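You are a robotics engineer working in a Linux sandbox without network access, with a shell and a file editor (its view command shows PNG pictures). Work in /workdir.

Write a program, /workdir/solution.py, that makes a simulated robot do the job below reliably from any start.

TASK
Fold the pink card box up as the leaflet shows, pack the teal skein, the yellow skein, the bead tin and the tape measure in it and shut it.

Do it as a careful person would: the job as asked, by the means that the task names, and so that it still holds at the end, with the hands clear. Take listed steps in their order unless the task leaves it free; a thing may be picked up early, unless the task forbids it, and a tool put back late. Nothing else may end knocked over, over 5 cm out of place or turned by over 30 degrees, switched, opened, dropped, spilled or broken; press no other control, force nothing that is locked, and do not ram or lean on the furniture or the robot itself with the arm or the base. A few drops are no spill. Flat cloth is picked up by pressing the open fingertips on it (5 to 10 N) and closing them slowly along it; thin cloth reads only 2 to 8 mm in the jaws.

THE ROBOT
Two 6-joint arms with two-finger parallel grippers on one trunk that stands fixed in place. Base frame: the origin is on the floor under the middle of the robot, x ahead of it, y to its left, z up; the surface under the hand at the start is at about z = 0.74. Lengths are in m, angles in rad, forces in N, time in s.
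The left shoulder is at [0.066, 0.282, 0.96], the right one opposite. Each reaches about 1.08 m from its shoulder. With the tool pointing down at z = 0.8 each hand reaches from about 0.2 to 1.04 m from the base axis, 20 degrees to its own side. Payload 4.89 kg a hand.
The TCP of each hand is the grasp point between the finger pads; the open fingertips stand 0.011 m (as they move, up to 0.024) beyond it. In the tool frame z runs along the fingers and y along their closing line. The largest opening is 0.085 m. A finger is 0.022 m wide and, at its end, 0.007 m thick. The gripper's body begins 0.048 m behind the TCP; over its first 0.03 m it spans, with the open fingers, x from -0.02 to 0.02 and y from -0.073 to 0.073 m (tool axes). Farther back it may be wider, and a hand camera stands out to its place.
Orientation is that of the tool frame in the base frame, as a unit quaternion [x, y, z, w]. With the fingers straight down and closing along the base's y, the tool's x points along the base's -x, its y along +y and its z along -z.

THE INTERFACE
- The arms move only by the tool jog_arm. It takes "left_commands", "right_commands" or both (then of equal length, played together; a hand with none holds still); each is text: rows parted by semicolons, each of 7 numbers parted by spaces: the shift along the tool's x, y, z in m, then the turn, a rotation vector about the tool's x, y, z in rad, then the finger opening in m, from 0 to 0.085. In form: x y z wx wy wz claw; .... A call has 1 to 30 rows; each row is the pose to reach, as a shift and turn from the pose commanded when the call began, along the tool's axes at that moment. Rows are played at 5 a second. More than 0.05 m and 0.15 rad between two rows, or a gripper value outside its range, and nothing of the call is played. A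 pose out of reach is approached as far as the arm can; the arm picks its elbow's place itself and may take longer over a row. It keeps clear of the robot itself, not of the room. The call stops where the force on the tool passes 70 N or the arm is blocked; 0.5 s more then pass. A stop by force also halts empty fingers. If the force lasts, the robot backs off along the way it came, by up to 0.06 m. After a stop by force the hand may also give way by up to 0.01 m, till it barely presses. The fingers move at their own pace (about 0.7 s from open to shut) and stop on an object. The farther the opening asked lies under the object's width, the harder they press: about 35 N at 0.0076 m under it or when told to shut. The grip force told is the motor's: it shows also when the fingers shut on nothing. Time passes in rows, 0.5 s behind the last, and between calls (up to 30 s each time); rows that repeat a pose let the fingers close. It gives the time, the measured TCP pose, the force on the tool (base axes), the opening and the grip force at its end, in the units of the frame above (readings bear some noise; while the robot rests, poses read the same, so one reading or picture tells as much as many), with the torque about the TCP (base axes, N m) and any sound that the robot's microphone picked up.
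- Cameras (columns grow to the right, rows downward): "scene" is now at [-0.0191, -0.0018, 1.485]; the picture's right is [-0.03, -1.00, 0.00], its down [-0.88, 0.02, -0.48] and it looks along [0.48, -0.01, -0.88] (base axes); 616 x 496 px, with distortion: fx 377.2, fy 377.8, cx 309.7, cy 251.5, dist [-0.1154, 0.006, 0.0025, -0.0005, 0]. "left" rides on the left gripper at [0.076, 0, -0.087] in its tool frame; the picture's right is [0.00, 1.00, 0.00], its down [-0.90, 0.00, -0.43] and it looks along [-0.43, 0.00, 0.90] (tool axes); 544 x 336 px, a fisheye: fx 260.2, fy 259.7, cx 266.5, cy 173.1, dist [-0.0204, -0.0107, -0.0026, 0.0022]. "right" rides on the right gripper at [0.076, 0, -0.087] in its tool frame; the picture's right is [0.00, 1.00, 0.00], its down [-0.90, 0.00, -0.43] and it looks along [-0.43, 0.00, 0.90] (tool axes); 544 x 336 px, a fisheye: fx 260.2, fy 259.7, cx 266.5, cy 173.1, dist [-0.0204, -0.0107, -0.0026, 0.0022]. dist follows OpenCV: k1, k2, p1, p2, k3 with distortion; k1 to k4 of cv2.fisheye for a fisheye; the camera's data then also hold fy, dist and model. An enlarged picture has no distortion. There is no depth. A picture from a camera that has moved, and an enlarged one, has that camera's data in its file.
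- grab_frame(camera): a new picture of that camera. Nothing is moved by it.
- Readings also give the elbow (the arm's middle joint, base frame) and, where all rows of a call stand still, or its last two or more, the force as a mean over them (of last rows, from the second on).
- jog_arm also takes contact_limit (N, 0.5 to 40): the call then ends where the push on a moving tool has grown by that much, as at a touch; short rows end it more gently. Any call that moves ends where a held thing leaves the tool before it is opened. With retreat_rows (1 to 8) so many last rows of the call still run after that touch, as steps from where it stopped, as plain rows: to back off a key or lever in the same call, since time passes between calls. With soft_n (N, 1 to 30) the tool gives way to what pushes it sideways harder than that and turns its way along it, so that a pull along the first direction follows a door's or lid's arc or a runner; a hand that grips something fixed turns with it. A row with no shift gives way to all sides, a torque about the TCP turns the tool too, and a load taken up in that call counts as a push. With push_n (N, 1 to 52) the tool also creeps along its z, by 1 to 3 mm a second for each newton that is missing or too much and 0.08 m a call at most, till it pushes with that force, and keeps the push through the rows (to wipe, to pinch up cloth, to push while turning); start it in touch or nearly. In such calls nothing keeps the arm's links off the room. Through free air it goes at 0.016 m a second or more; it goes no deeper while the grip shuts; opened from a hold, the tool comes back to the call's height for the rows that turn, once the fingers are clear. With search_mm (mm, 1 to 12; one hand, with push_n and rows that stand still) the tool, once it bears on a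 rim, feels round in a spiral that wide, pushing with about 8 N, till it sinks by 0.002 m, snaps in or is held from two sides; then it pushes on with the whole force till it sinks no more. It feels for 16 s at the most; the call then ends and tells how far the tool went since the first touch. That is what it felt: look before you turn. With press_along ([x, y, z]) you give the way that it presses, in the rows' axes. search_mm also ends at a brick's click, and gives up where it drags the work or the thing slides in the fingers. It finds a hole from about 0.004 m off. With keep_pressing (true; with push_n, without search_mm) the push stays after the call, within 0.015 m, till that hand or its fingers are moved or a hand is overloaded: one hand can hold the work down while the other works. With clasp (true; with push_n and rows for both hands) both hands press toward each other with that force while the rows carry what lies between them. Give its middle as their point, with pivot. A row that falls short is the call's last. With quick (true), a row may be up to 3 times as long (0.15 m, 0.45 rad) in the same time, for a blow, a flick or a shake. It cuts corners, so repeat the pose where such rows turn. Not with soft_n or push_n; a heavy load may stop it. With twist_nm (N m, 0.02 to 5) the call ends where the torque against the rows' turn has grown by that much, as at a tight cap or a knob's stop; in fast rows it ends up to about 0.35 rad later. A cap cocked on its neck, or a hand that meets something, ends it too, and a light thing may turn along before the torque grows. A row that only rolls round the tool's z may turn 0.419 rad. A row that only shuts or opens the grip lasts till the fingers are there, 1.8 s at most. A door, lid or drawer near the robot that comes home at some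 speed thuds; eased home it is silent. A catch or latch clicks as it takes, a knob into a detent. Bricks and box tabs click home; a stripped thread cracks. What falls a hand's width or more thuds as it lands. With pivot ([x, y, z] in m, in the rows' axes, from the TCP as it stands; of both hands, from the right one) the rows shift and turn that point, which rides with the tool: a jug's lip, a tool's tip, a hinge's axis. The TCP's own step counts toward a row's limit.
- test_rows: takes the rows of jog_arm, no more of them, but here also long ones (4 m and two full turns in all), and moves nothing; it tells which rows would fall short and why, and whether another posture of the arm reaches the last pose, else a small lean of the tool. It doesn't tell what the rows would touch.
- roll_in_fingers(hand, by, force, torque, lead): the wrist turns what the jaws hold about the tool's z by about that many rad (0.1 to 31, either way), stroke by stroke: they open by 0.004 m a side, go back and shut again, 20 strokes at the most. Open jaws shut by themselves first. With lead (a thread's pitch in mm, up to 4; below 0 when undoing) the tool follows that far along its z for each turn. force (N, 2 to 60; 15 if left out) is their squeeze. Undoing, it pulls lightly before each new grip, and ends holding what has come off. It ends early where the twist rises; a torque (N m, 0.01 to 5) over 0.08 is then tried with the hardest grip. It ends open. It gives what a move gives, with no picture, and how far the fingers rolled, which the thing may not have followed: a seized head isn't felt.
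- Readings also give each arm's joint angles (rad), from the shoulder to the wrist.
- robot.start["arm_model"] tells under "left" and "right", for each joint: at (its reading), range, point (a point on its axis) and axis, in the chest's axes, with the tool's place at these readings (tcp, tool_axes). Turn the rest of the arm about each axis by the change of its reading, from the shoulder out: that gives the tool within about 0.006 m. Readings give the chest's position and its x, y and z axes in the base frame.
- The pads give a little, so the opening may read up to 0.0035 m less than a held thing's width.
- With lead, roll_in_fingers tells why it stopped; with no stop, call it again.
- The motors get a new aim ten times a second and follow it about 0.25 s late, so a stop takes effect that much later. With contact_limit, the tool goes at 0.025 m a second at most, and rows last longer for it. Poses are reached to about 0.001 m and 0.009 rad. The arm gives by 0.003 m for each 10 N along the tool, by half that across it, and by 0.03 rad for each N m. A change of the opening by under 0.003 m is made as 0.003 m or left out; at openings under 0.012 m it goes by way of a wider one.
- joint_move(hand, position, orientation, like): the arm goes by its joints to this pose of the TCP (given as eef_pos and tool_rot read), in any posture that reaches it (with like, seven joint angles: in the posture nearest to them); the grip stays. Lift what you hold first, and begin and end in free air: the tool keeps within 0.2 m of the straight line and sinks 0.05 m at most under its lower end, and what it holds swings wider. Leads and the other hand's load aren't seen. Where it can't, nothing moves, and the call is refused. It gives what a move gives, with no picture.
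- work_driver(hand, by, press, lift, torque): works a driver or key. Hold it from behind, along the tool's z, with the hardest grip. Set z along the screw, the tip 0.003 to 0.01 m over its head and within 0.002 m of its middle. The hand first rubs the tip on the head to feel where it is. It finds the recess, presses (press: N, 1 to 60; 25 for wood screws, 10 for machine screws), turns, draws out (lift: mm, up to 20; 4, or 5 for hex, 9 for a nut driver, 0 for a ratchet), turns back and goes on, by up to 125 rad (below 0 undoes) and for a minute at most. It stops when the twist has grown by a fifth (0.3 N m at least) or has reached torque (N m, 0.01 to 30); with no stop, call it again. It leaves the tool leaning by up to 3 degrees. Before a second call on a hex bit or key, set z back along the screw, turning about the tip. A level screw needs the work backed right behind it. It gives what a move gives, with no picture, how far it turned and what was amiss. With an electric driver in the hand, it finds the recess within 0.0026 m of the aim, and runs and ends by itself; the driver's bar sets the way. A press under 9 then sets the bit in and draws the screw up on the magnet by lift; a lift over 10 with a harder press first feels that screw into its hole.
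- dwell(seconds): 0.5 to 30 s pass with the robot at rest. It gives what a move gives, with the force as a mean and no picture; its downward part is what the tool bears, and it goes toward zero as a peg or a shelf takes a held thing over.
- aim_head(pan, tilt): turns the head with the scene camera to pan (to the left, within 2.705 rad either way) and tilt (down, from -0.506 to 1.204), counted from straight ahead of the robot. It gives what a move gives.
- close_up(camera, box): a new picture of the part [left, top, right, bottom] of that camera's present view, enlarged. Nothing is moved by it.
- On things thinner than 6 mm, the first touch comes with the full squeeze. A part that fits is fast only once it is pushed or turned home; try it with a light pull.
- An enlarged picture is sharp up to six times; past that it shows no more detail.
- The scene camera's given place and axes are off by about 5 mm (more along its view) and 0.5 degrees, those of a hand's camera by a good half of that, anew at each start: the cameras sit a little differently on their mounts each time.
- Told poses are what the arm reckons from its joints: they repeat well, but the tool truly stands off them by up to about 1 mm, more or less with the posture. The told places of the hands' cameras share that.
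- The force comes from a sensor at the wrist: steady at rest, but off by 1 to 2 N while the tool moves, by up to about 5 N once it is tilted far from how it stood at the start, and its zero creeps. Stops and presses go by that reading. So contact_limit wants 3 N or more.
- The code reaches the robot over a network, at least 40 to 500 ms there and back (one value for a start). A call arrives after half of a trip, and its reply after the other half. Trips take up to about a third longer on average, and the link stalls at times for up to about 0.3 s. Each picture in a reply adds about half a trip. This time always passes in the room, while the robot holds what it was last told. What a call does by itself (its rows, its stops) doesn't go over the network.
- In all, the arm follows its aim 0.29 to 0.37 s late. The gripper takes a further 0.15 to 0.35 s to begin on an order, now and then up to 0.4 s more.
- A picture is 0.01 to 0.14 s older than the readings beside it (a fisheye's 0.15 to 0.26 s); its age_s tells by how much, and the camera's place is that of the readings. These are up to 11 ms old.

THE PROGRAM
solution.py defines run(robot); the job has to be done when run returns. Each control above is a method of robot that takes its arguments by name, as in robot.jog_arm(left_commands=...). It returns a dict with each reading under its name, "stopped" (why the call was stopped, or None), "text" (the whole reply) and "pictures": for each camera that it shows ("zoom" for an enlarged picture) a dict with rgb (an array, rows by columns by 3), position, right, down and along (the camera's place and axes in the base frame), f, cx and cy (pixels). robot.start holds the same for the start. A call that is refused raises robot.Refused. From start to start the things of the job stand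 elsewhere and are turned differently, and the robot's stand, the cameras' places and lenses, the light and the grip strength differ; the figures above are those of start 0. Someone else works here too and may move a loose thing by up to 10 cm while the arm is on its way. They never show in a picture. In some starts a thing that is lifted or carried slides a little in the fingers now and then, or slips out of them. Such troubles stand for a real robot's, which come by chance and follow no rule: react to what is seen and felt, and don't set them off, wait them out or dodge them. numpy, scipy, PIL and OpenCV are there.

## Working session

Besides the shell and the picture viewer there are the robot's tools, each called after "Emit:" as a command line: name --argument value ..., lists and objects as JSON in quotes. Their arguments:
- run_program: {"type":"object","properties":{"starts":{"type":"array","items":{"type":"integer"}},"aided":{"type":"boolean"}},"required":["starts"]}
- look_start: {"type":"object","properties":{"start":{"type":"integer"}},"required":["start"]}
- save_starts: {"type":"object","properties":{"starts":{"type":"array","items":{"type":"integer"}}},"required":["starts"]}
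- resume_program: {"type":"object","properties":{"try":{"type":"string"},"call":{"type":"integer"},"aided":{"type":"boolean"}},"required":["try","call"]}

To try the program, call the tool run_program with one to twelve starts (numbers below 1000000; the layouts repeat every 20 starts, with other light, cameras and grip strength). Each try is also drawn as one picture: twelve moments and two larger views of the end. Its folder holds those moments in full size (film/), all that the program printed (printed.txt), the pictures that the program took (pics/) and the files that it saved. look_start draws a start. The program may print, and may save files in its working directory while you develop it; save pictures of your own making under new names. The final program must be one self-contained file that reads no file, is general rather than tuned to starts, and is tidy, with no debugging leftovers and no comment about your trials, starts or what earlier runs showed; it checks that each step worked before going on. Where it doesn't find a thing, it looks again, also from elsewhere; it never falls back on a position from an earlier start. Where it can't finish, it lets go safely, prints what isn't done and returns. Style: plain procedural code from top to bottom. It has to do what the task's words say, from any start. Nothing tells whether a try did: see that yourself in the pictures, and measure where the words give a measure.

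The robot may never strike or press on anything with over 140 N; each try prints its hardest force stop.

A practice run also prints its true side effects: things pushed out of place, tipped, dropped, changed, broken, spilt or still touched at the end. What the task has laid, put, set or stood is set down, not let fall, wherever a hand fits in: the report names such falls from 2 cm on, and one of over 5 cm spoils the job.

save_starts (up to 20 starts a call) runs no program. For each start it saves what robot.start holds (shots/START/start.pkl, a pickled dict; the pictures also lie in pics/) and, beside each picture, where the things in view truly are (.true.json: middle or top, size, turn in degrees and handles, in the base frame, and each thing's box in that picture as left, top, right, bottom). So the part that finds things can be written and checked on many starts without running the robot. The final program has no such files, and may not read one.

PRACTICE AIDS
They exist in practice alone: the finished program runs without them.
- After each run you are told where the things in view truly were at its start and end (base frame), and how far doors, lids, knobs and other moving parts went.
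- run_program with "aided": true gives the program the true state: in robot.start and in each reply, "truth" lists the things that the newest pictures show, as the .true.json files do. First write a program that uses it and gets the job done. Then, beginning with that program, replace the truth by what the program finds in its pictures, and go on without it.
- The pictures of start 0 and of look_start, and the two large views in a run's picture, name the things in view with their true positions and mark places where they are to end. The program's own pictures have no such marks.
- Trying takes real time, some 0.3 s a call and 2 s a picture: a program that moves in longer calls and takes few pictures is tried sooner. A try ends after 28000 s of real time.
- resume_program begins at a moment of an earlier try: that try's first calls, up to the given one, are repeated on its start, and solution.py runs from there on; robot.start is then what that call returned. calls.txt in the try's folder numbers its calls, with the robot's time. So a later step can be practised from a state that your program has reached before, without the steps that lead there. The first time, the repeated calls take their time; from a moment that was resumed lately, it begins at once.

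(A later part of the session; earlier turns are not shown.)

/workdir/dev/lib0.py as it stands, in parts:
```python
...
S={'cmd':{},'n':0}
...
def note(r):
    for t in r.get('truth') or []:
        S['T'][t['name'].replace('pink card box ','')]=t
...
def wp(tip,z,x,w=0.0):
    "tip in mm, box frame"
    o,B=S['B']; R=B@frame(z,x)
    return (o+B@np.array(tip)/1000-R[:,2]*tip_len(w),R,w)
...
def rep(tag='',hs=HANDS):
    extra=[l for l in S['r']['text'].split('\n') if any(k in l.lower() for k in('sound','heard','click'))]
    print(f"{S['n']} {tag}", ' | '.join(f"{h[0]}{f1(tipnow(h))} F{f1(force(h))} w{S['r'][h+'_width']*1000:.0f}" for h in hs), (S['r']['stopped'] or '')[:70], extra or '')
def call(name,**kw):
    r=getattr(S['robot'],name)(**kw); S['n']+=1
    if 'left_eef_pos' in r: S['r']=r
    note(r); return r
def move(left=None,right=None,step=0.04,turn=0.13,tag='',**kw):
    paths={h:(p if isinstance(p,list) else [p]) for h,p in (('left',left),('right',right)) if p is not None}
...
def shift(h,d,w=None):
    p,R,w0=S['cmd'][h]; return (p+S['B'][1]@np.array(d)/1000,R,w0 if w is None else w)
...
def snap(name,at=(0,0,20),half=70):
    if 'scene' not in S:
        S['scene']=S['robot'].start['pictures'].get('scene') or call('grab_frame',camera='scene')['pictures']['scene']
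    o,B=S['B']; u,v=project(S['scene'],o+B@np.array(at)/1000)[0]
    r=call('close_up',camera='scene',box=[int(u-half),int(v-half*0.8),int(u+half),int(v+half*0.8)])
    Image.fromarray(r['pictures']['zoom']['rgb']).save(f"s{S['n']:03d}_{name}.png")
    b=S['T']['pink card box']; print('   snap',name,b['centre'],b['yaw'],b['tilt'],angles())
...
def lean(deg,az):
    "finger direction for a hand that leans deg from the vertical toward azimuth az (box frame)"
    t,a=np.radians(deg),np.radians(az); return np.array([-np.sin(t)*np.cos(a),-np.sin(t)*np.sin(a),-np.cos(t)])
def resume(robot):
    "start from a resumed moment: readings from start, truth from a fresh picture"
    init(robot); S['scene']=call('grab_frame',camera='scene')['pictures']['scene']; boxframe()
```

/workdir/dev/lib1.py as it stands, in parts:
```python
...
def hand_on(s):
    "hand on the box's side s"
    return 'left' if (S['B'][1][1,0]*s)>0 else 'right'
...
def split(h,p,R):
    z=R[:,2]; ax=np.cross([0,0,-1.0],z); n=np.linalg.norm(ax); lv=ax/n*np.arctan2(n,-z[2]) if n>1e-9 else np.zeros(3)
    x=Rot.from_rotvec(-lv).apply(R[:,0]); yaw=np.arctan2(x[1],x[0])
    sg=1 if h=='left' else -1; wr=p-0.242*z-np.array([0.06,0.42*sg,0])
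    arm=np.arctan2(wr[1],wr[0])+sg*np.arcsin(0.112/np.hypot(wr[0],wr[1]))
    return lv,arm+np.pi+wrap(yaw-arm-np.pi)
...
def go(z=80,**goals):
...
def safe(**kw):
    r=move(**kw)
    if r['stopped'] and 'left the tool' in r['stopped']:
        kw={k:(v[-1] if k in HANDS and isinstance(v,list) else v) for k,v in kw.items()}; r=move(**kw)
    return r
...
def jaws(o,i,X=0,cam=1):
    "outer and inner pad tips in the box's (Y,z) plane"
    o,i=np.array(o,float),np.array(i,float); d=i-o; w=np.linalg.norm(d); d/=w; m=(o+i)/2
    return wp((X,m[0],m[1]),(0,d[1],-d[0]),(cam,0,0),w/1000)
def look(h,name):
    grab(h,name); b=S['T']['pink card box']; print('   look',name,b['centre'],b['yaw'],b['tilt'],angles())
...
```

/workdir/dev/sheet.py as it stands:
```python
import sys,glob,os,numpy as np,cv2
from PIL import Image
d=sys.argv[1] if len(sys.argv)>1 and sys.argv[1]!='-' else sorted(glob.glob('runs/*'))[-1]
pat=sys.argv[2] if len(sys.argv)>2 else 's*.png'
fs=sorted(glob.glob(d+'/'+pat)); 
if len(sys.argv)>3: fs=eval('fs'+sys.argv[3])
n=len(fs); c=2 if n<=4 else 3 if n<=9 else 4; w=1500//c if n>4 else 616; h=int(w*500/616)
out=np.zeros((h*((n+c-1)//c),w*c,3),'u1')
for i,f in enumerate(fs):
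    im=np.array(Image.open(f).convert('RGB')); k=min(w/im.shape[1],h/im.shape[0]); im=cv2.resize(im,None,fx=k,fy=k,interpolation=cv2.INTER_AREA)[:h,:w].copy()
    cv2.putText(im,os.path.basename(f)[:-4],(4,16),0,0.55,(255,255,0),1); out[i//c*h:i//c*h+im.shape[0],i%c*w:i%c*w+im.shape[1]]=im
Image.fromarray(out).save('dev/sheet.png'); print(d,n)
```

Emit:
resume_program --try "016_start6" --call 67 --aided true

```text
start 6: the program ran to its end; ended at 191 s after 23 calls; force stops 0; side effects: kit box is still touched; picture: runs/018_start6/film.png
truly, at the start (base frame, m): pink card box middle [0.526, 0.064, 0.741], turned -97.0 degrees; skein middle [0.577, 0.389, 0.757], turned -176.0 degrees; pink card box inside top [0.528, 0.064, 0.743], turned -97.0 degrees; skein middle [0.576, 0.309, 0.757], turned 175.0 degrees; bead tin middle [0.589, -0.173, 0.756], turned -42.0 degrees; tape measure middle [0.527, -0.229, 0.754], turned -20.0 degrees; skein board middle [0.577, 0.349, 0.743], turned 179.0 degrees; notions board middle [0.557, -0.201, 0.743], turned -50.0 degrees; pink card box right back ear middle [0.598, -0.051, 0.741], turned to 0.0 degrees (shut 90.0, open 0.0); pink card box right lid wing middle [0.682, -0.05, 0.741], turned to 0.0 degrees (shut 90.0, open 0.0); pink card box right side middle [0.513, -0.041, 0.741], turned to -0.0 degrees (shut 90.0, open 0.0); pink card box left side middle [0.539, 0.169, 0.741], turned to -0.0 degrees (shut 90.0, open 0.0); pink card box left front ear middle [0.452, 0.18, 0.741], turned to -0.0 degrees (shut 90.0, open 0.0); pink card box left back ear middle [0.623, 0.159, 0.741], turned to 0.0 degrees (shut 90.0, open 0.0); pink card box right front ear middle [0.426, -0.03, 0.741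], turned to -0.0 degrees (shut 90.0, open 0.0); pink card box back wall middle [0.611, 0.054, 0.741], turned to -0.0 degrees (shut 90.0, open 0.0)
truly, at the end (base frame, m): pink card box middle [0.527, 0.065, 0.741], turned -97.0 degrees; skein middle [0.577, 0.389, 0.757], turned -176.0 degrees; skein middle [0.576, 0.309, 0.757], turned 175.0 degrees; tape measure middle [0.527, -0.229, 0.754], turned -20.0 degrees; pink card box back wall middle [0.612, 0.055, 0.742], turned to 0.0 degrees (shut 90.0, open 0.0); pink card box wall top middle [0.434, 0.076, 0.782], turned to -0.0 degrees (shut 90.0, open 0.0); pink card box right back ear middle [0.582, -0.005, 0.772], turned to 80.3 degrees (shut 90.0, open 0.0); pink card box left back ear middle [0.597, 0.119, 0.772], turned to 80.2 degrees (shut 90.0, open 0.0); pink card box inner wall middle [0.446, 0.074, 0.804], turned to 73.9 degrees (shut 90.0, open 0.0); pink card box front wall middle [0.451, 0.074, 0.761], turned to 51.8 degrees (shut 90.0, open 0.0); pink card box right side middle [0.517, -0.023, 0.765], turned to 74.5 degrees (shut 90.0, open 0.0); pink card box left side middle [0.537, 0.152, 0.765], turned to 74.9 degrees (shut 90.0, open 0.0); pink card box left front ear middle [0.471, 0.132, 0.772], turned to 79.7 degrees (shut 90.0, open 0.0); pink card box right front ear middle [0.457, 0.012, 0.772], turned to 79.4 degrees (shut 90.0, open 0.0); pink card box lid middle [0.692, 0.045, 0.742], turned to -0.0 degrees (shut 90.0, open 0.0); pink card box right lid wing middle [0.684, -0.049, 0.742], turned to 0.0 degrees (shut 90.0, open 0.0)
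truly, parts that move: pink card box right back ear turns from 90 (shut) to 0 (open) degrees: 0 at the start, 0 to 80.5 on the way, 80.3 at the end; pink card box right lid wing turns from 90 (shut) to 0 (open) degrees: 0 at the start, 0 to 0 on the way, 0 at the end; pink card box right side turns from 90 (shut) to 0 (open) degrees: -0 at the start, -0 to 75 on the way, 74.5 at the end; pink card box left side turns from 90 (shut) to 0 (open) degrees: -0 at the start, -0 to 75.5 on the way, 74.9 at the end; pink card box left front ear turns from 90 (shut) to 0 (open) degrees: -0 at the start, -0 to 103.1 on the way, 79.7 at the end; pink card box left back ear turns from 90 (shut) to 0 (open) degrees: 0 at the start, 0 to 80.3 on the way, 80.2 at the end; pink card box right front ear turns from 90 (shut) to 0 (open) degrees: -0 at the start, -0 to 102.7 on the way, 79.4 at the end; pink card box back wall turns from 90 (shut) to 0 (open) degrees: -0 at the start, -0 to -0 on the way, 0 at the end
!! go left 0.007053387294339365  0.2, -0.6]
right_ft_torque: [-0.02, 0.02, -0.03]
right_width: 0.0358
right_grasp_force: 0.1
right_joint angles: [0.846, 0.522, 0.0, 1.93, 2.548, 1.716, 0.96]
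right_elbow: [0.195, -0.257, 1.329]
left joints allow a turn about the tool's z of: [0.0, -5.934]
chest position: [-0.0004, 0.0001, 0.9599]
chest axes: [[1.0, 0.0, 0.0003], [0.0, 1.0, 0.0], [-0.0003, 0.0, 1.0]]
head pan, tilt: [0.136, 0.932]
6 held l(0.7 29.0 8.0) F(2.7 5.3 31.2) w0  
8 in r(-0.0 -128.4 1.2) F(-1.2 -18.4 2.3) w36  
9 lifted r(-0.4 -109.7 40.2) F(1.3 -9.7 6.2) w36  
   look lift [0.527, 0.064, 0.741] -97.0 0 front 20.1 top ? inner 82.5 sides 75.5 74.9 fears 79.6 79.3 bears 80.2 80.3 back 0.0 lid -0.0 flap ? wings ? 0.0
13 72 l(0.4 29.2 8.0) F(1.8 5.6 31.2) w0 | r(-0.0 -87.7 34.0) F(-0.3 -2.9 -1.5) w36  
   look p72 [0.527, 0.064, 0.741] -97.0 0 front 71.8 top 0.8 inner 82.5 sides 74.4 73.7 fears 83.6 83.3 bears 80.2 80.3 back 0.0 lid -0.0 flap ? wings ? 0.0
15 80 l(0.4 29.1 8.0) F(1.6 5.4 31.1) w0 | r(0.2 -80.9 36.1) F(-1.0 -2.8 -1.1) w36  
   look p80 [0.527, 0.065, 0.741] -97.0 0 front 79.2 top 0.8 inner 81.6 sides 74.3 73.5 fears 86.1 85.9 bears 80.2 80.3 back 0.0 lid -0.0 flap ? wings ? 0.0
17 88 l(0.4 29.1 8.0) F(1.6 5.6 31.0) w0 | r(0.2 -76.1 36.7) F(-0.2 -4.2 -2.2) w36  
   look p88 [0.527, 0.065, 0.741] -97.0 0 front 86.4 top 0.5 inner 77.1 sides 74.3 73.5 fears 92.2 93.8 bears 80.2 80.3 back 0.0 lid -0.0 flap ? wings ? 0.0
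19 96 l(0.3 29.2 8.0) F(1.5 5.5 30.9) w0 | r(-0.2 -71.6 37.1) F(0.3 -5.2 -1.2) w36  
   look p96 [0.527, 0.065, 0.741] -97.0 0 front 93.3 top 0.0 inner 73.9 sides 74.9 74.3 fears 102.1 102.5 bears 80.2 80.3 back 0.0 lid -0.0 flap ? wings ? 0.0
   look rest [0.527, 0.065, 0.741] -97.0 0 front 51.8 top -0.0 inner 73.9 sides 74.9 74.5 fears 79.7 79.4 bears 80.2 80.3 back 0.0 lid -0.0 flap ? wings ? 0.0
```

```bash
cd /workdir; python3 dev/sheet.py
```

```text
runs/018_start6 6
```

View /workdir/dev/sheet.png

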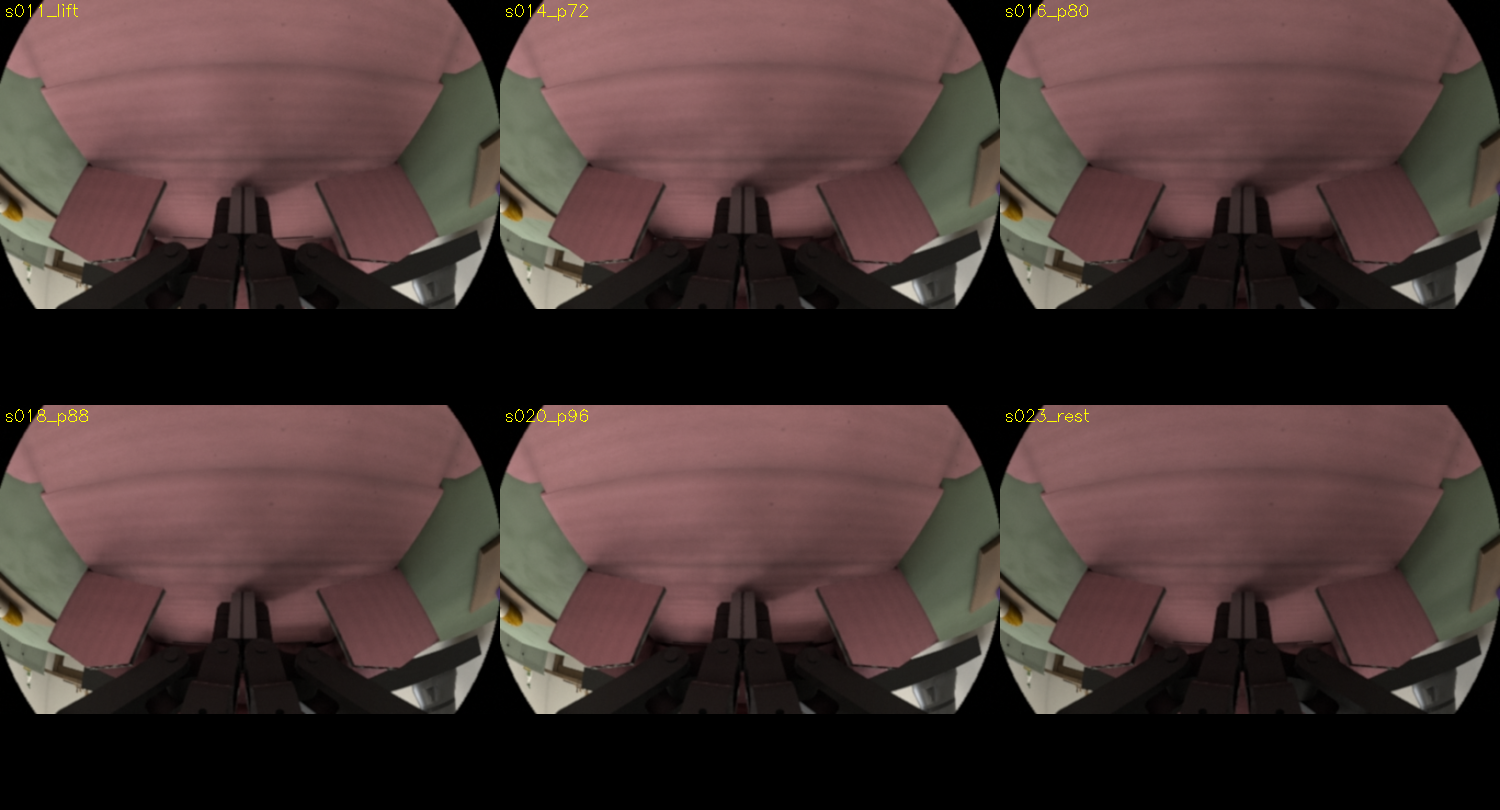

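```bash
cd /workdir; cat > dev/e13.py <<'EOF'
def run(robot):
    resume(robot)
    W,H=hand_on(1),hand_on(-1)
    def wall(phi,r=36): t=np.radians(phi); return np.array([-61.5-r*np.cos(t)-1.5*np.sin(t),1.5+r*np.sin(t)-1.5*np.cos(t)])
    d=85*np.array([np.cos(0.78),np.sin(0.78)])
    o=wall(45)+[-25,0]
    safe(**{W:shift(W,(0,-30,0))})
    go(z=30,**{W:jaws(o,o+d)})
    safe(**{W:[jaws(wall(p),wall(p)+d) for p in (45,55,65,75,85,91)]},step=0.01,tag='up'); snap('up',(0,-55,40),50); look(H,'x')
    for o,i in (((-63,38),(-26,70)),((-63,38),(-24,56.5)),((-63,32),(-26,44)),((-63,26),(-33,30)),((-63,19),(-44,20)),((-63,16),(-52,16)),((-59,16),(-57,16))):
        g=jaws(o,i)
        safe(**{W:g},step=0.004,turn=0.04); safe(**{W:[g,g]},tag=str(i)); print(S['r'][W+'_grasp_force']); snap('r',(0,-55,40),50)
EOF
dev/mk e13
```

```text
(no output)
```

Emit:
resume_program --try "018_start6" --call 90 --aided true

```text
start 6: the program ran to its end; ended at 232 s after 31 calls; force stops 0; side effects: kit box is still touched; kit box front is still touched; kit box inner is still touched; picture: runs/019_start6/film.png
truly, at the start (base frame, m): pink card box middle [0.526, 0.064, 0.741], turned -97.0 degrees; skein middle [0.577, 0.389, 0.757], turned -176.0 degrees; pink card box inside top [0.528, 0.064, 0.743], turned -97.0 degrees; skein middle [0.576, 0.309, 0.757], turned 175.0 degrees; bead tin middle [0.589, -0.173, 0.756], turned -42.0 degrees; tape measure middle [0.527, -0.229, 0.754], turned -20.0 degrees; skein board middle [0.577, 0.349, 0.743], turned 179.0 degrees; notions board middle [0.557, -0.201, 0.743], turned -50.0 degrees; pink card box right back ear middle [0.598, -0.051, 0.741], turned to 0.0 degrees (shut 90.0, open 0.0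); pink card box right lid wing middle [0.682, -0.05, 0.741], turned to 0.0 degrees (shut 90.0, open 0.0); pink card box right side middle [0.513, -0.041, 0.741], turned to -0.0 degrees (shut 90.0, open 0.0); pink card box left side middle [0.539, 0.169, 0.741], turned to -0.0 degrees (shut 90.0, open 0.0); pink card box left front ear middle [0.452, 0.18, 0.741], turned to -0.0 degrees (shut 90.0, open 0.0); pink card box left back ear middle [0.623, 0.159, 0.741], turned to 0.0 degrees (shut 90.0, open 0.0); pink card box right front ear middle [0.426, -0.03, 0.741], turned to -0.0 degrees (shut 90.0, open 0.0); pink card box back wall middle [0.611, 0.054, 0.741], turned to -0.0 degrees (shut 90.0, open 0.0)
truly, at the end (base frame, m): pink card box middle [0.526, 0.065, 0.742], turned -97.0 degrees; skein middle [0.577, 0.389, 0.757], turned -176.0 degrees; pink card box inside top [0.528, 0.064, 0.743], turned -97.0 degrees; skein middle [0.576, 0.309, 0.757], turned 175.0 degrees; bead tin middle [0.589, -0.173, 0.756], turned -42.0 degrees; tape measure middle [0.527, -0.229, 0.754], turned -20.0 degrees; pink card box wall top middle [0.468, 0.071, 0.791], turned to 57.9 degrees (shut 90.0, open 0.0); pink card box inner wall middle [0.471, 0.071, 0.769], turned to 121.4 degrees (shut 90.0, open 0.0); pink card box front wall middle [0.465, 0.072, 0.766], turned to 90.6 degrees (shut 90.0, open 0.0); pink card box back wall middle [0.611, 0.055, 0.742], turned to -0.3 degrees (shut 90.0, open 0.0); pink card box left front ear middle [0.475, 0.124, 0.767], turned to 90.0 degrees (shut 90.0, open 0.0); pink card box right front ear middle [0.462, 0.019, 0.767], turned to 90.0 degrees (shut 90.0, open 0.0); pink card box right back ear middle [0.582, 0.002,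 0.767], turned to 80.2 degrees (shut 90.0, open 0.0); pink card box left back ear middle [0.595, 0.113, 0.767], turned to 80.2 degrees (shut 90.0, open 0.0); pink card box right side middle [0.517, -0.017, 0.766], turned to 87.7 degrees (shut 90.0, open 0.0); pink card box left side middle [0.536, 0.147, 0.766], turned to 87.7 degrees (shut 90.0, open 0.0)
truly, parts that move: pink card box right back ear turns from 90 (shut) to 0 (open) degrees: 0 at the start, 0 to 80.5 on the way, 80.2 at the end; pink card box right lid wing turns from 90 (shut) to 0 (open) degrees: 0 at the start, 0 to 0 on the way, 0 at the end; pink card box right side turns from 90 (shut) to 0 (open) degrees: -0 at the start, -0 to 87.7 on the way, 87.7 at the end; pink card box left side turns from 90 (shut) to 0 (open) degrees: -0 at the start, -0 to 87.7 on the way, 87.7 at the end; pink card box left front ear turns from 90 (shut) to 0 (open) degrees: -0 at the start, -0 to 103.1 on the way, 90 at the end; pink card box left back ear turns from 90 (shut) to 0 (open) degrees: 0 at the start, 0 to 80.3 on the way, 80.2 at the end; pink card box right front ear turns from 90 (shut) to 0 (open) degrees: -0 at the start, -0 to 102.7 on the way, 90 at the end; pink card box back wall turns from 90 (shut) to 0 (open) degrees: -0 at the start, -0.3 to 0.1 on the way, -0.3 at the end
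5 up r(-0.1 -32.9 68.0) F(-0.4 -2.5 -2.3) w85  
   snap up [0.527, 0.065, 0.741] -97.0 0 front 86.5 top 0.4 inner 76.0 sides 73.9 73.3 fears 92.5 93.7 bears 80.2 80.3 back 0.0 lid -0.0 flap ? wings ? ?
   look x [0.527, 0.065, 0.741] -97.0 0 front 86.6 top 0.4 inner 75.9 sides 73.9 73.3 fears 92.6 93.8 bears 80.2 80.3 back 0.0 lid -0.0 flap ? wings ? ?
9 (-26, 70) r(-0.2 -44.7 54.9) F(-0.1 -0.6 -0.9) w50  
0.6
   snap r [0.527, 0.065, 0.741] -97.0 0 front 87.2 top -0.4 inner 73.5 sides 74.8 74.3 fears 90.2 91.0 bears 80.2 80.3 back 0.0 lid -0.0 flap ? wings ? ?
12 (-24, 56.5) r(-0.5 -44.2 49.7) F(-0.4 -1.6 3.7) w44  
3.3
   snap r [0.527, 0.065, 0.741] -97.0 0 front 86.3 top 0.3 inner 90.4 sides 77.5 77.4 fears 90.5 91.6 bears 80.2 80.3 back 0.0 lid -0.0 flap ? wings ? ?
14  r(-0.5 -44.8 43.1) F(1.0 2.2 6.2) w44 stopped in row 4 (right hand): the held thing left the tool; the comma 
16 (-26, 44) r(-0.3 -44.6 36.9) F(0.5 2.0 1.2) w40  
1.2
   snap r [0.527, 0.065, 0.741] -97.0 0 front 88.4 top 3.9 inner 108.7 sides 82.0 82.0 fears 89.3 89.3 bears 80.2 80.3 back 0.0 lid -0.0 flap ? wings ? ?
19 (-33, 30) r(-0.8 -47.2 30.6) F(-0.2 1.1 1.1) w30 stopped in row 2 (right hand): the held thing left the tool; the comma 
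20 (-33, 30) r(-0.6 -47.4 30.0) F(-2.6 1.4 4.6) w30  
1.4
   snap r [0.527, 0.065, 0.741] -97.0 0 front 89.9 top 11.4 inner 120.7 sides 84.4 84.4 fears 89.6 89.6 bears 80.2 80.3 back 0.0 lid -0.0 flap ? wings ? ?
23 (-44, 20) r(0.1 -54.2 18.8) F(-0.1 -0.5 0.0) w21 stopped in row 2 (right hand): the held thing left the tool; the comma 
24 (-44, 20) r(-0.1 -53.1 19.5) F(-0.1 -0.2 -0.5) w20  
3.5
   snap r [0.526, 0.065, 0.742] -97.0 0 front 90.4 top 34.7 inner 124.0 sides 87.0 87.0 fears 89.9 89.9 bears 80.2 80.2 back 0.1 lid 0.0 flap ? wings ? ?
27 (-52, 16) r(-0.5 -57.6 17.0) F(0.1 -0.2 2.0) w12  
7.1
   snap r [0.526, 0.065, 0.742] -97.0 0 front 90.5 top 51.2 inner 122.4 sides 87.5 87.5 fears 89.9 89.9 bears 80.2 80.2 back -0.1 lid 0.0 flap ? wings ? ?
30 (-57, 16) r(0.1 -58.3 16.3) F(-1.4 -0.3 1.3) w9  
39.1
   snap r [0.526, 0.065, 0.742] -97.0 0 front 90.6 top 57.9 inner 121.4 sides 87.7 87.7 fears 90.0 90.0 bears 80.2 80.2 back -0.3 lid 0.0 flap ? wings ? ?
```

```bash
cd /workdir; python3 dev/sheet.py; cut -c1-200 $(ls -d runs/* | tail -1)/printed.txt | head -12
```

```text
runs/019_start6 9
5 up r(-0.1 -32.9 68.0) F(-0.4 -2.5 -2.3) w85  
   snap up [0.527, 0.065, 0.741] -97.0 0 front 86.5 top 0.4 inner 76.0 sides 73.9 73.3 fears 92.5 93.7 bears 80.2 80.3 back 0.0 lid -0.0 flap ? wings ? ?
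   look x [0.527, 0.065, 0.741] -97.0 0 front 86.6 top 0.4 inner 75.9 sides 73.9 73.3 fears 92.6 93.8 bears 80.2 80.3 back 0.0 lid -0.0 flap ? wings ? ?
9 (-26, 70) r(-0.2 -44.7 54.9) F(-0.1 -0.6 -0.9) w50  
0.6
   snap r [0.527, 0.065, 0.741] -97.0 0 front 87.2 top -0.4 inner 73.5 sides 74.8 74.3 fears 90.2 91.0 bears 80.2 80.3 back 0.0 lid -0.0 flap ? wings ? ?
12 (-24, 56.5) r(-0.5 -44.2 49.7) F(-0.4 -1.6 3.7) w44  
3.3
   snap r [0.527, 0.065, 0.741] -97.0 0 front 86.3 top 0.3 inner 90.4 sides 77.5 77.4 fears 90.5 91.6 bears 80.2 80.3 back 0.0 lid -0.0 flap ? wings ? ?
14  r(-0.5 -44.8 43.1) F(1.0 2.2 6.2) w44 stopped in row 4 (right hand): the held thing left the tool; the comma 
16 (-26, 44) r(-0.3 -44.6 36.9) F(0.5 2.0 1.2) w40  
1.2
```

View /workdir/dev/sheet.png

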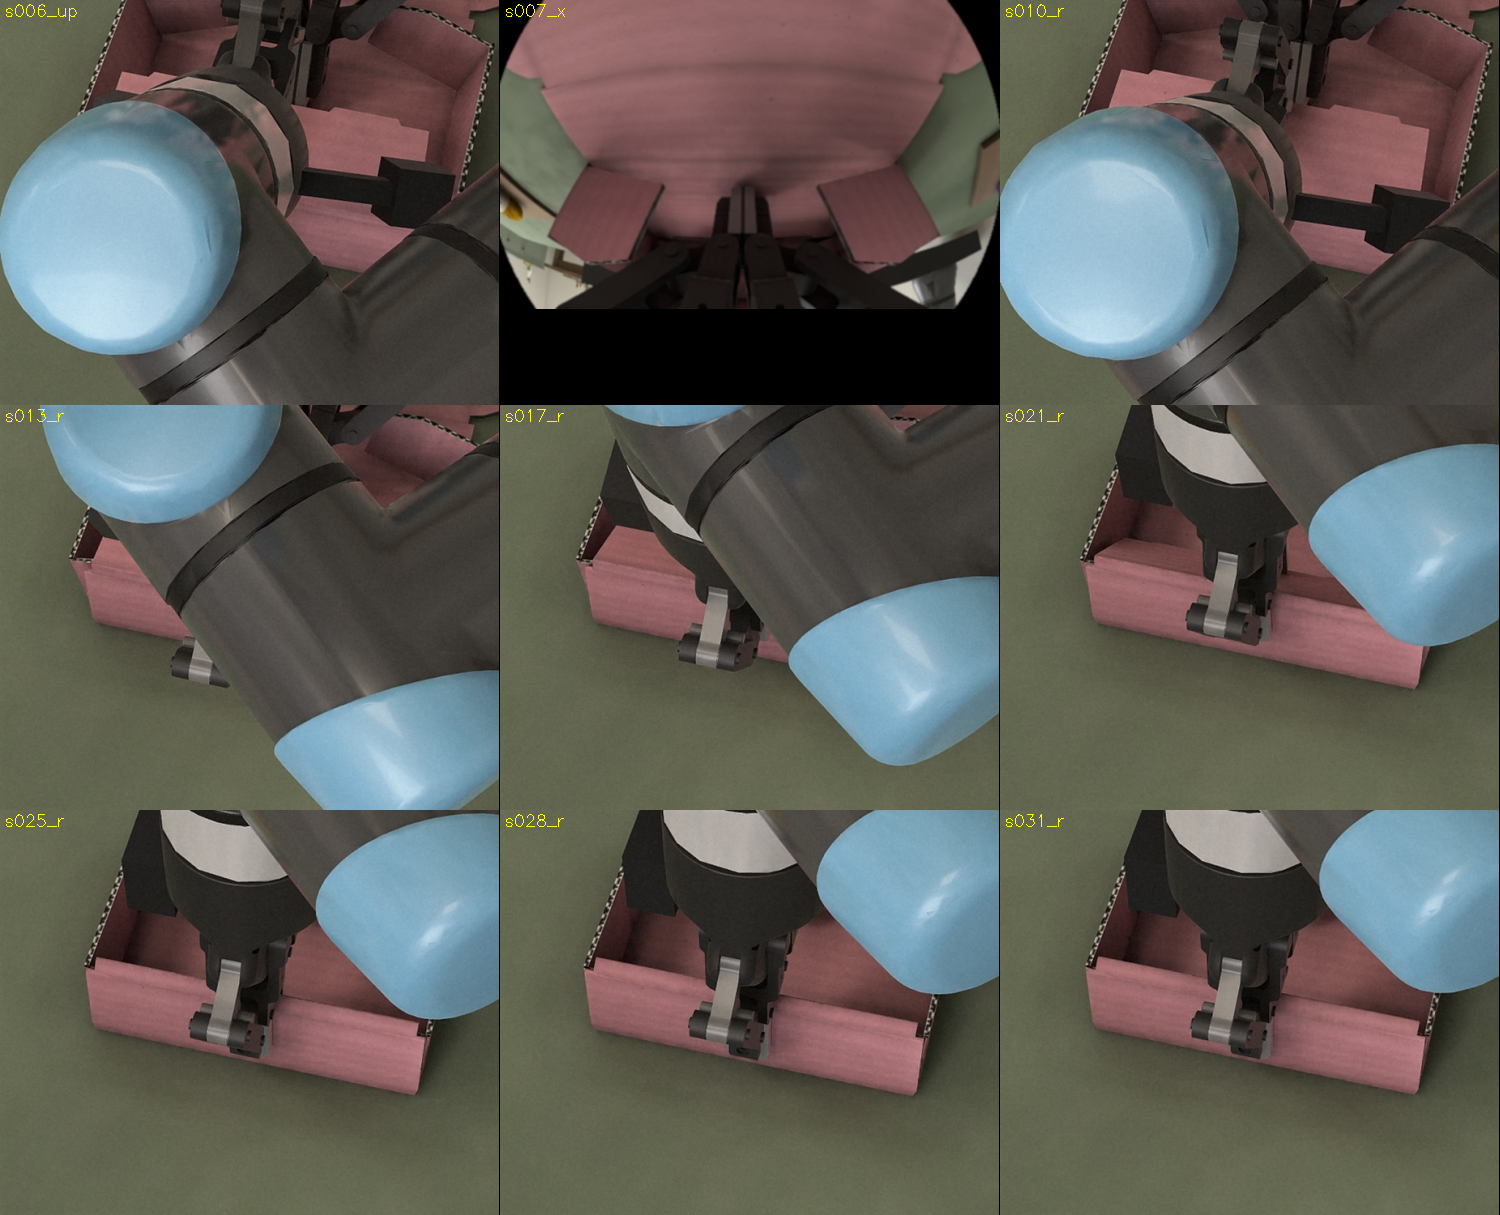

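```bash
cd /workdir; python3 - <<'EOF'
s=open('dev/lib0.py').read()
s=s.replace("    note(r); return r\n","    note(r)\n    snd=[l for l in r.get('text','').split('\\n') if any(k in l.lower() for k in('sound','heard','click','thud'))]\n    if snd: print('   SOUND',S['n'],snd)\n    return r\n")
s=s.replace(", extra or '')",")")
open('dev/lib0.py','w').write(s)
EOF
cat > dev/e14.py <<'EOF'
def run(robot):
    resume(robot)
    W,H=hand_on(1),hand_on(-1)
    p,R,w=S['cmd'][W]; S['cmd'][W]=(p,R,0.006)
    for i in range(4):
        safe(**{W:shift(W,(0,0,-4))},step=0.001,tag='down'); print(S['r'][W+'_grasp_force']); snap('r',(0,-55,40),50)
    safe(**{W:jaws((-64.2,16),(-52.2,16))},step=0.002,tag='loose'); snap('r',(0,-55,40),50)
    safe(**{H:shift(H,(0,0,20))})
    go(z=100,**{H:wp((-58,-58,70),lean(35,180),(-1,0,0))})
    for z in (60,57,54,51,48,45):
        safe(**{H:wp((-58,-58,z),lean(35,180),(-1,0,0))},step=0.002,tag=f'top {z}'); snap('r',(0,-55,40),50)
    safe(**{H:shift(H,(0,0,30))}); safe(**{W:[shift(W,(0,0,0),0.04)]*4}); snap('r',(0,-55,40),50)
EOF
dev/mk e14
```

```text
(no output)
```

Emit:
resume_program --try "019_start6" --call 121 --aided true

```text
start 6: the program ran to its end; ended at 265 s after 29 calls; force stops 0; side effects: kit box inner is still touched; picture: runs/020_start6/film.png
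truly, at the start (base frame, m): pink card box middle [0.526, 0.064, 0.741], turned -97.0 degrees; skein middle [0.577, 0.389, 0.757], turned -176.0 degrees; pink card box inside top [0.528, 0.064, 0.743], turned -97.0 degrees; skein middle [0.576, 0.309, 0.757], turned 175.0 degrees; bead tin middle [0.589, -0.173, 0.756], turned -42.0 degrees; tape measure middle [0.527, -0.229, 0.754], turned -20.0 degrees; skein board middle [0.577, 0.349, 0.743], turned 179.0 degrees; notions board middle [0.557, -0.201, 0.743], turned -50.0 degrees; pink card box right back ear middle [0.598, -0.051, 0.741], turned to 0.0 degrees (shut 90.0, open 0.0); pink card box right lid wing middle [0.682, -0.05, 0.741], turned to 0.0 degrees (shut 90.0, open 0.0); pink card box right side middle [0.513, -0.041, 0.741], turned to -0.0 degrees (shut 90.0, open 0.0); pink card box left side middle [0.539, 0.169, 0.741], turned to -0.0 degrees (shut 90.0, open 0.0); pink card box left front ear middle [0.452, 0.18, 0.741], turned to -0.0 degrees (shut 90.0, open 0.0); pink card box left back ear middle [0.623, 0.159, 0.741], turned to 0.0 degrees (shut 90.0, open 0.0); pink card box right front ear middle [0.426, -0.03, 0.741], turned to -0.0 degrees (shut 90.0, open 0.0); pink card box back wall middle [0.611, 0.054, 0.741], turned to -0.0 degrees (shut 90.0, open 0.0)
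truly, at the end (base frame, m): pink card box middle [0.52, 0.066, 0.742], turned -97.0 degrees; skein middle [0.577, 0.389, 0.757], turned -176.0 degrees; pink card box inside top [0.522, 0.065, 0.743], turned -97.0 degrees; skein middle [0.576, 0.309, 0.757], turned 175.0 degrees; bead tin middle [0.589, -0.173, 0.756], turned -42.0 degrees; tape measure middle [0.527, -0.229, 0.754], turned -20.0 degrees; pink card box inner wall middle [0.475, 0.071, 0.775], turned to 100.3 degrees (shut 90.0, open 0.0); pink card box wall top middle [0.459, 0.073, 0.792], turned to 47.2 degrees (shut 90.0, open 0.0); pink card box front wall middle [0.458, 0.073, 0.766], turned to 87.5 degrees (shut 90.0, open 0.0); pink card box left front ear middle [0.468, 0.126, 0.767], turned to 89.4 degrees (shut 90.0, open 0.0); pink card box right front ear middle [0.455, 0.02, 0.767], turned to 89.3 degrees (shut 90.0, open 0.0); pink card box left side middle [0.53, 0.148, 0.766], turned to 87.5 degrees (shut 90.0, open 0.0); pink card box right side middle [0.51, -0.016, 0.766], turned to 87.5 degrees (shut 90.0, open 0.0); pink card box left back ear middle [0.589, 0.113, 0.767], turned to 80.1 degrees (shut 90.0, open 0.0); pink card box right back ear middle [0.575, 0.002, 0.767], turned to 80.2 degrees (shut 90.0, open 0.0); pink card box back wall middle [0.605, 0.055, 0.742], turned to -0.0 degrees (shut 90.0, open 0.0)
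truly, parts that move: pink card box right back ear turns from 90 (shut) to 0 (open) degrees: 0 at the start, 0 to 80.3 on the way, 80.2 at the end; pink card box right lid wing turns from 90 (shut) to 0 (open) degrees: 0 at the start, 0 to 0 on the way, 0 at the end; pink card box right side turns from 90 (shut) to 0 (open) degrees: -0 at the start, -0 to 88.4 on the way, 87.5 at the end; pink card box left side turns from 90 (shut) to 0 (open) degrees: -0 at the start, -0 to 88.4 on the way, 87.5 at the end; pink card box left front ear turns from 90 (shut) to 0 (open) degrees: -0 at the start, -0 to 95.1 on the way, 89.4 at the end; pink card box left back ear turns from 90 (shut) to 0 (open) degrees: 0 at the start, 0 to 80.2 on the way, 80.1 at the end; pink card box right front ear turns from 90 (shut) to 0 (open) degrees: -0 at the start, -0 to 96.2 on the way, 89.3 at the end; pink card box back wall turns from 90 (shut) to 0 (open) degrees: -0 at the start, -0.3 to 4.4 on the way, -0 at the end
2 down r(-0.0 -57.1 16.2) F(1.6 -1.7 9.1) w9 
14.5
   snap r [0.526, 0.065, 0.742] -97.0 0 front 90.5 top 59.3 inner 120.1 sides 87.8 87.8 fears 90.0 90.0 bears 80.2 80.2 back -0.0 lid 0.0 flap ? wings ? 0.0
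4 down r(-0.3 -57.2 15.0) F(3.0 -3.6 16.3) w9 
15.1
   snap r [0.526, 0.065, 0.742] -97.0 0 front 90.5 top 60.1 inner 119.4 sides 87.9 87.9 fears 90.0 90.0 bears 80.2 80.2 back -0.0 lid 0.0 flap ? wings ? 0.0
6 down r(-1.0 -57.3 11.4) F(2.4 -3.3 16.3) w9 
15.5
   snap r [0.526, 0.065, 0.742] -97.0 0 front 90.5 top 60.4 inner 119.1 sides 87.9 87.9 fears 90.0 90.0 bears 80.2 80.2 back -0.0 lid 0.0 flap ? wings ? 0.0
8 down r(-1.1 -57.2 7.6) F(-0.0 -3.7 17.1) w9 
15.9
   snap r [0.526, 0.065, 0.742] -97.0 0 front 90.5 top 60.5 inner 118.9 sides 87.9 87.9 fears 90.0 90.0 bears 80.2 80.2 back -0.0 lid 0.0 flap ? wings ? 0.0
10 loose r(0.2 -58.1 14.5) F(0.1 0.3 -4.3) w12 
   snap r [0.523, 0.064, 0.747] -97.0 5 front 90.5 top 54.9 inner 121.1 sides 87.7 87.7 fears 89.9 89.9 bears 80.1 80.2 back 4.4 lid 0.2 flap ? wings ? 0.0
15 top 60 l(-57.4 -57.6 61.9) F(-0.5 -1.7 9.4) w0 
   snap r [0.524, 0.063, 0.749] -97.0 5 front 90.4 top 55.4 inner 120.0 sides 87.8 87.8 fears 89.9 89.9 bears 80.1 80.2 back 1.3 lid 0.9 flap ? wings ? 0.0
17 top 57 l(-57.0 -57.3 61.5) F(0.9 -3.0 15.2) w0 
   snap r [0.524, 0.063, 0.749] -97.0 5 front 90.5 top 57.5 inner 118.4 sides 87.9 87.9 fears 90.0 90.0 bears 80.1 80.2 back 1.1 lid 0.9 flap ? wings ? 0.0
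19 top 54 l(-56.9 -56.6 60.4) F(2.9 -1.3 21.6) w0 
   snap r [0.524, 0.063, 0.748] -97.0 4 front 90.4 top 66.1 inner 110.4 sides 88.2 88.2 fears 89.9 89.9 bears 80.1 80.2 back 0.9 lid 0.9 flap ? wings ? 0.0
21 top 51 l(-55.9 -56.6 59.7) F(5.4 -1.6 27.3) w0 
   snap r [0.524, 0.063, 0.746] -97.0 3 front 90.5 top 69.5 inner 107.1 sides 88.3 88.3 fears 90.0 90.0 bears 80.1 80.2 back 0.6 lid 0.8 flap ? wings ? 0.0
23 top 48 l(-54.7 -56.4 59.1) F(8.9 -2.7 35.1) w0 
   snap r [0.524, 0.063, 0.744] -97.0 2 front 90.5 top 69.6 inner 107.1 sides 88.4 88.4 fears 90.0 90.0 bears 80.1 80.2 back 0.1 lid 0.5 flap ? wings ? 0.0
25 top 45 l(-53.5 -56.6 59.0) F(12.2 -5.0 42.5) w0 
   snap r [0.524, 0.063, 0.742] -97.0 0 front 90.5 top 69.5 inner 107.1 sides 88.4 88.4 fears 90.0 90.0 bears 80.1 80.2 back -0.0 lid 0.3 flap ? wings ? 0.0
   snap r [0.52, 0.066, 0.742] -97.0 0 front 87.5 top 47.2 inner 100.3 sides 87.5 87.5 fears 89.4 89.3 bears 80.1 80.2 back -0.0 lid 0.1 flap ? wings ? 0.0
```

```bash
cd /workdir; cut -c1-130 $(ls -d runs/* | tail -1)/printed.txt | head -14
```

```text
2 down r(-0.0 -57.1 16.2) F(1.6 -1.7 9.1) w9 
14.5
   snap r [0.526, 0.065, 0.742] -97.0 0 front 90.5 top 59.3 inner 120.1 sides 87.8 87.8 fears 90.0 90.0 bears 80.2 80.2 back -0.0 
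4 down r(-0.3 -57.2 15.0) F(3.0 -3.6 16.3) w9 
15.1
   snap r [0.526, 0.065, 0.742] -97.0 0 front 90.5 top 60.1 inner 119.4 sides 87.9 87.9 fears 90.0 90.0 bears 80.2 80.2 back -0.0 
6 down r(-1.0 -57.3 11.4) F(2.4 -3.3 16.3) w9 
15.5
   snap r [0.526, 0.065, 0.742] -97.0 0 front 90.5 top 60.4 inner 119.1 sides 87.9 87.9 fears 90.0 90.0 bears 80.2 80.2 back -0.0 
8 down r(-1.1 -57.2 7.6) F(-0.0 -3.7 17.1) w9 
15.9
   snap r [0.526, 0.065, 0.742] -97.0 0 front 90.5 top 60.5 inner 118.9 sides 87.9 87.9 fears 90.0 90.0 bears 80.2 80.2 back -0.0 
10 loose r(0.2 -58.1 14.5) F(0.1 0.3 -4.3) w12 
   snap r [0.523, 0.064, 0.747] -97.0 5 front 90.5 top 54.9 inner 121.1 sides 87.7 87.7 fears 89.9 89.9 bears 80.1 80.2 back 4.4 l
```

```bash
cd /workdir; cat > dev/e14.py <<'EOF'
def run(robot):
    resume(robot)
    W,H=hand_on(1),hand_on(-1)
    p,R,w=S['cmd'][W]; S['cmd'][W]=(p,R,0.006)
    safe(**{W:shift(W,(0,0,-1))},step=0.001,tag='down'); print(S['r'][W+'_grasp_force'])
    safe(**{H:shift(H,(0,0,20))})
    go(z=100,**{H:wp((-58,-58,70),lean(35,180),(-1,0,0))})
    for z in (60,57,54,51,48,45,42):
        safe(**{H:wp((-58,-58,z),lean(35,180),(-1,0,0))},step=0.002); rep(f'top {z}'); snap('r',(0,-55,40),50)
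    safe(**{H:shift(H,(0,0,30))}); safe(**{W:[shift(W,(0,0,0),0.04)]*4}); snap('r',(0,-55,40),50)
EOF
dev/mk e14
```

```text
(no output)
```

Emit:
resume_program --try "019_start6" --call 121 --aided true

```text
start 6: the program ran to its end; ended at 256 s after 22 calls; force stops 0; side effects: kit box inner is still touched; picture: runs/021_start6/film.png
truly, at the start (base frame, m): pink card box middle [0.526, 0.064, 0.741], turned -97.0 degrees; skein middle [0.577, 0.389, 0.757], turned -176.0 degrees; pink card box inside top [0.528, 0.064, 0.743], turned -97.0 degrees; skein middle [0.576, 0.309, 0.757], turned 175.0 degrees; bead tin middle [0.589, -0.173, 0.756], turned -42.0 degrees; tape measure middle [0.527, -0.229, 0.754], turned -20.0 degrees; skein board middle [0.577, 0.349, 0.743], turned 179.0 degrees; notions board middle [0.557, -0.201, 0.743], turned -50.0 degrees; pink card box right back ear middle [0.598, -0.051, 0.741], turned to 0.0 degrees (shut 90.0, open 0.0); pink card box right lid wing middle [0.682, -0.05, 0.741], turned to 0.0 degrees (shut 90.0, open 0.0); pink card box right side middle [0.513, -0.041, 0.741], turned to -0.0 degrees (shut 90.0, open 0.0); pink card box left side middle [0.539, 0.169, 0.741], turned to -0.0 degrees (shut 90.0, open 0.0); pink card box left front ear middle [0.452, 0.18, 0.741], turned to -0.0 degrees (shut 90.0, open 0.0); pink card box left back ear middle [0.623, 0.159, 0.741], turned to 0.0 degrees (shut 90.0, open 0.0); pink card box right front ear middle [0.426, -0.03, 0.741], turned to -0.0 degrees (shut 90.0, open 0.0); pink card box back wall middle [0.611, 0.054, 0.741], turned to -0.0 degrees (shut 90.0, open 0.0)
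truly, at the end (base frame, m): pink card box middle [0.524, 0.065, 0.742], turned -97.0 degrees; skein middle [0.577, 0.389, 0.757], turned -176.0 degrees; pink card box inside top [0.526, 0.065, 0.743], turned -97.0 degrees; skein middle [0.576, 0.309, 0.757], turned 175.0 degrees; bead tin middle [0.589, -0.173, 0.756], turned -42.0 degrees; tape measure middle [0.527, -0.229, 0.754], turned -20.0 degrees; pink card box inner wall middle [0.479, 0.071, 0.773], turned to 99.3 degrees (shut 90.0, open 0.0); pink card box wall top middle [0.464, 0.072, 0.792], turned to 52.2 degrees (shut 90.0, open 0.0); pink card box front wall middle [0.462, 0.073, 0.766], turned to 87.9 degrees (shut 90.0, open 0.0); pink card box left front ear middle [0.473, 0.125, 0.767], turned to 89.4 degrees (shut 90.0, open 0.0); pink card box right front ear middle [0.46, 0.019, 0.767], turned to 89.4 degrees (shut 90.0, open 0.0); pink card box left side middle [0.534, 0.147, 0.766], turned to 87.6 degrees (shut 90.0, open 0.0); pink card box right side middle [0.514, -0.017, 0.766], turned to 87.6 degrees (shut 90.0, open 0.0); pink card box left back ear middle [0.593, 0.113, 0.767], turned to 80.2 degrees (shut 90.0, open 0.0); pink card box right back ear middle [0.58, 0.002, 0.767], turned to 80.2 degrees (shut 90.0, open 0.0); pink card box back wall middle [0.609, 0.055, 0.742], turned to -0.0 degrees (shut 90.0, open 0.0)
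truly, parts that move: pink card box right back ear turns from 90 (shut) to 0 (open) degrees: 0 at the start, 0 to 80.2 on the way, 80.2 at the end; pink card box right lid wing turns from 90 (shut) to 0 (open) degrees: 0 at the start, 0 to 0 on the way, 0 at the end; pink card box right side turns from 90 (shut) to 0 (open) degrees: -0 at the start, -0 to 88.7 on the way, 87.6 at the end; pink card box left side turns from 90 (shut) to 0 (open) degrees: -0 at the start, -0 to 88.7 on the way, 87.6 at the end; pink card box left front ear turns from 90 (shut) to 0 (open) degrees: -0 at the start, -0 to 90 on the way, 89.4 at the end; pink card box left back ear turns from 90 (shut) to 0 (open) degrees: 0 at the start, 0 to 80.2 on the way, 80.2 at the end; pink card box right front ear turns from 90 (shut) to 0 (open) degrees: -0 at the start, -0 to 90 on the way, 89.4 at the end; pink card box back wall turns from 90 (shut) to 0 (open) degrees: -0 at the start, -0.3 to 0.1 on the way, -0 at the end
2 down r(-0.0 -57.2 16.3) F(-0.2 -0.5 2.1) w9 
14.5
6 top 60 l(-57.8 -58.0 60.0) F(-0.6 -1.4 4.0) w0 | r(-0.5 -56.8 15.5) F(0.1 -0.4 1.3) w9 
   snap r [0.527, 0.065, 0.742] -97.0 0 front 90.5 top 59.9 inner 119.5 sides 87.9 87.9 fears 90.0 90.0 bears 80.2 80.2 back -0.1 lid ? flap ? wings ? ?
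8 top 57 l(-57.7 -58.1 59.6) F(-0.0 -2.3 9.9) w0 | r(-0.5 -56.7 15.4) F(0.1 -0.6 1.9) w9 
   snap r [0.527, 0.065, 0.742] -97.0 0 front 90.5 top 60.2 inner 119.3 sides 88.0 88.0 fears 90.0 90.0 bears 80.2 80.2 back -0.0 lid ? flap ? wings ? ?
10 top 54 l(-57.7 -57.9 59.3) F(0.2 -3.9 18.9) w0 | r(-0.5 -56.7 15.4) F(-1.4 0.4 1.1) w9 
   snap r [0.527, 0.065, 0.741] -97.0 0 front 90.5 top 60.6 inner 118.9 sides 88.0 88.0 fears 90.0 90.0 bears 80.2 80.2 back -0.0 lid ? flap ? wings ? ?
12 top 51 l(-57.8 -57.8 59.2) F(0.5 -6.4 28.4) w0 | r(-0.6 -56.8 15.4) F(-1.7 1.4 -0.6) w9 
   snap r [0.527, 0.065, 0.742] -97.0 0 front 90.5 top 61.0 inner 118.5 sides 88.0 88.0 fears 90.0 90.0 bears 80.2 80.2 back -0.0 lid ? flap ? wings ? ?
14 top 48 l(-57.9 -57.3 59.0) F(1.1 -7.6 36.8) w0 | r(-0.6 -56.8 15.1) F(-2.0 2.3 -0.3) w9 
   snap r [0.527, 0.065, 0.742] -97.0 0 front 90.5 top 63.3 inner 116.3 sides 88.1 88.1 fears 90.0 90.0 bears 80.2 80.2 back -0.0 lid ? flap ? wings ? ?
16 top 45 l(-57.8 -57.0 58.6) F(1.1 -8.7 42.7) w0 | r(-0.4 -56.8 14.7) F(-2.6 2.9 -0.5) w9 
   snap r [0.527, 0.065, 0.742] -97.0 0 front 90.5 top 67.7 inner 112.2 sides 88.2 88.2 fears 90.0 90.0 bears 80.2 80.2 back -0.0 lid ? flap ? wings ? ?
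18 top 42 l(-58.0 -56.8 57.7) F(1.2 -7.2 49.9) w0 | r(-0.3 -56.8 14.3) F(-2.8 3.4 -0.4) w10 
   snap r [0.527, 0.065, 0.742] -97.0 0 front 90.5 top 77.8 inner 102.6 sides 88.7 88.7 fears 90.0 90.0 bears 80.2 80.2 back -0.0 lid ? flap ? wings ? ?
   snap r [0.524, 0.065, 0.742] -97.0 0 front 87.9 top 52.2 inner 99.3 sides 87.6 87.6 fears 89.4 89.4 bears 80.2 80.2 back -0.0 lid ? flap ? wings ? ?
```

```bash
cd /workdir; cat > dev/e14.py <<'EOF'
def run(robot):
    resume(robot)
    W,H=hand_on(1),hand_on(-1)
    def st(t): rep(t); print('   grip',S['r'][W+'_grasp_force']); snap('r',(0,-55,40),50)
    safe(**{H:shift(H,(0,0,20))})
    go(z=100,**{H:wp((-58,-57,70),lean(35,180),(-1,0,0))})
    for z in (52,46):
        safe(**{H:wp((-58,-57,z),lean(35,180),(-1,0,0))},step=0.002); st(f'top {z}')
    for w in (15,12,9,6):
        g=jaws((-63,12),(-63+w,12)); safe(**{W:[g]*6},step=0.004); st(f'w {w}')
    for z in (43,40):
        safe(**{H:wp((-58,-57,z),lean(35,180),(-1,0,0))},step=0.002); st(f'top {z}')
    safe(**{W:[shift(W,(0,0,0),0.03)]*4}); st('open')
    safe(**{H:shift(H,(0,0,40))}); st('off')
EOF
sed -i 's/^def angles(): return short.*/def angles(): return short().replace("None","?")[:S.get("cut",200)]/' dev/lib1.py; sed -i 's/    resume(robot)/    resume(robot); S["cut"]=48/' dev/e14.py; dev/mk e14
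```

```text
(no output)
```

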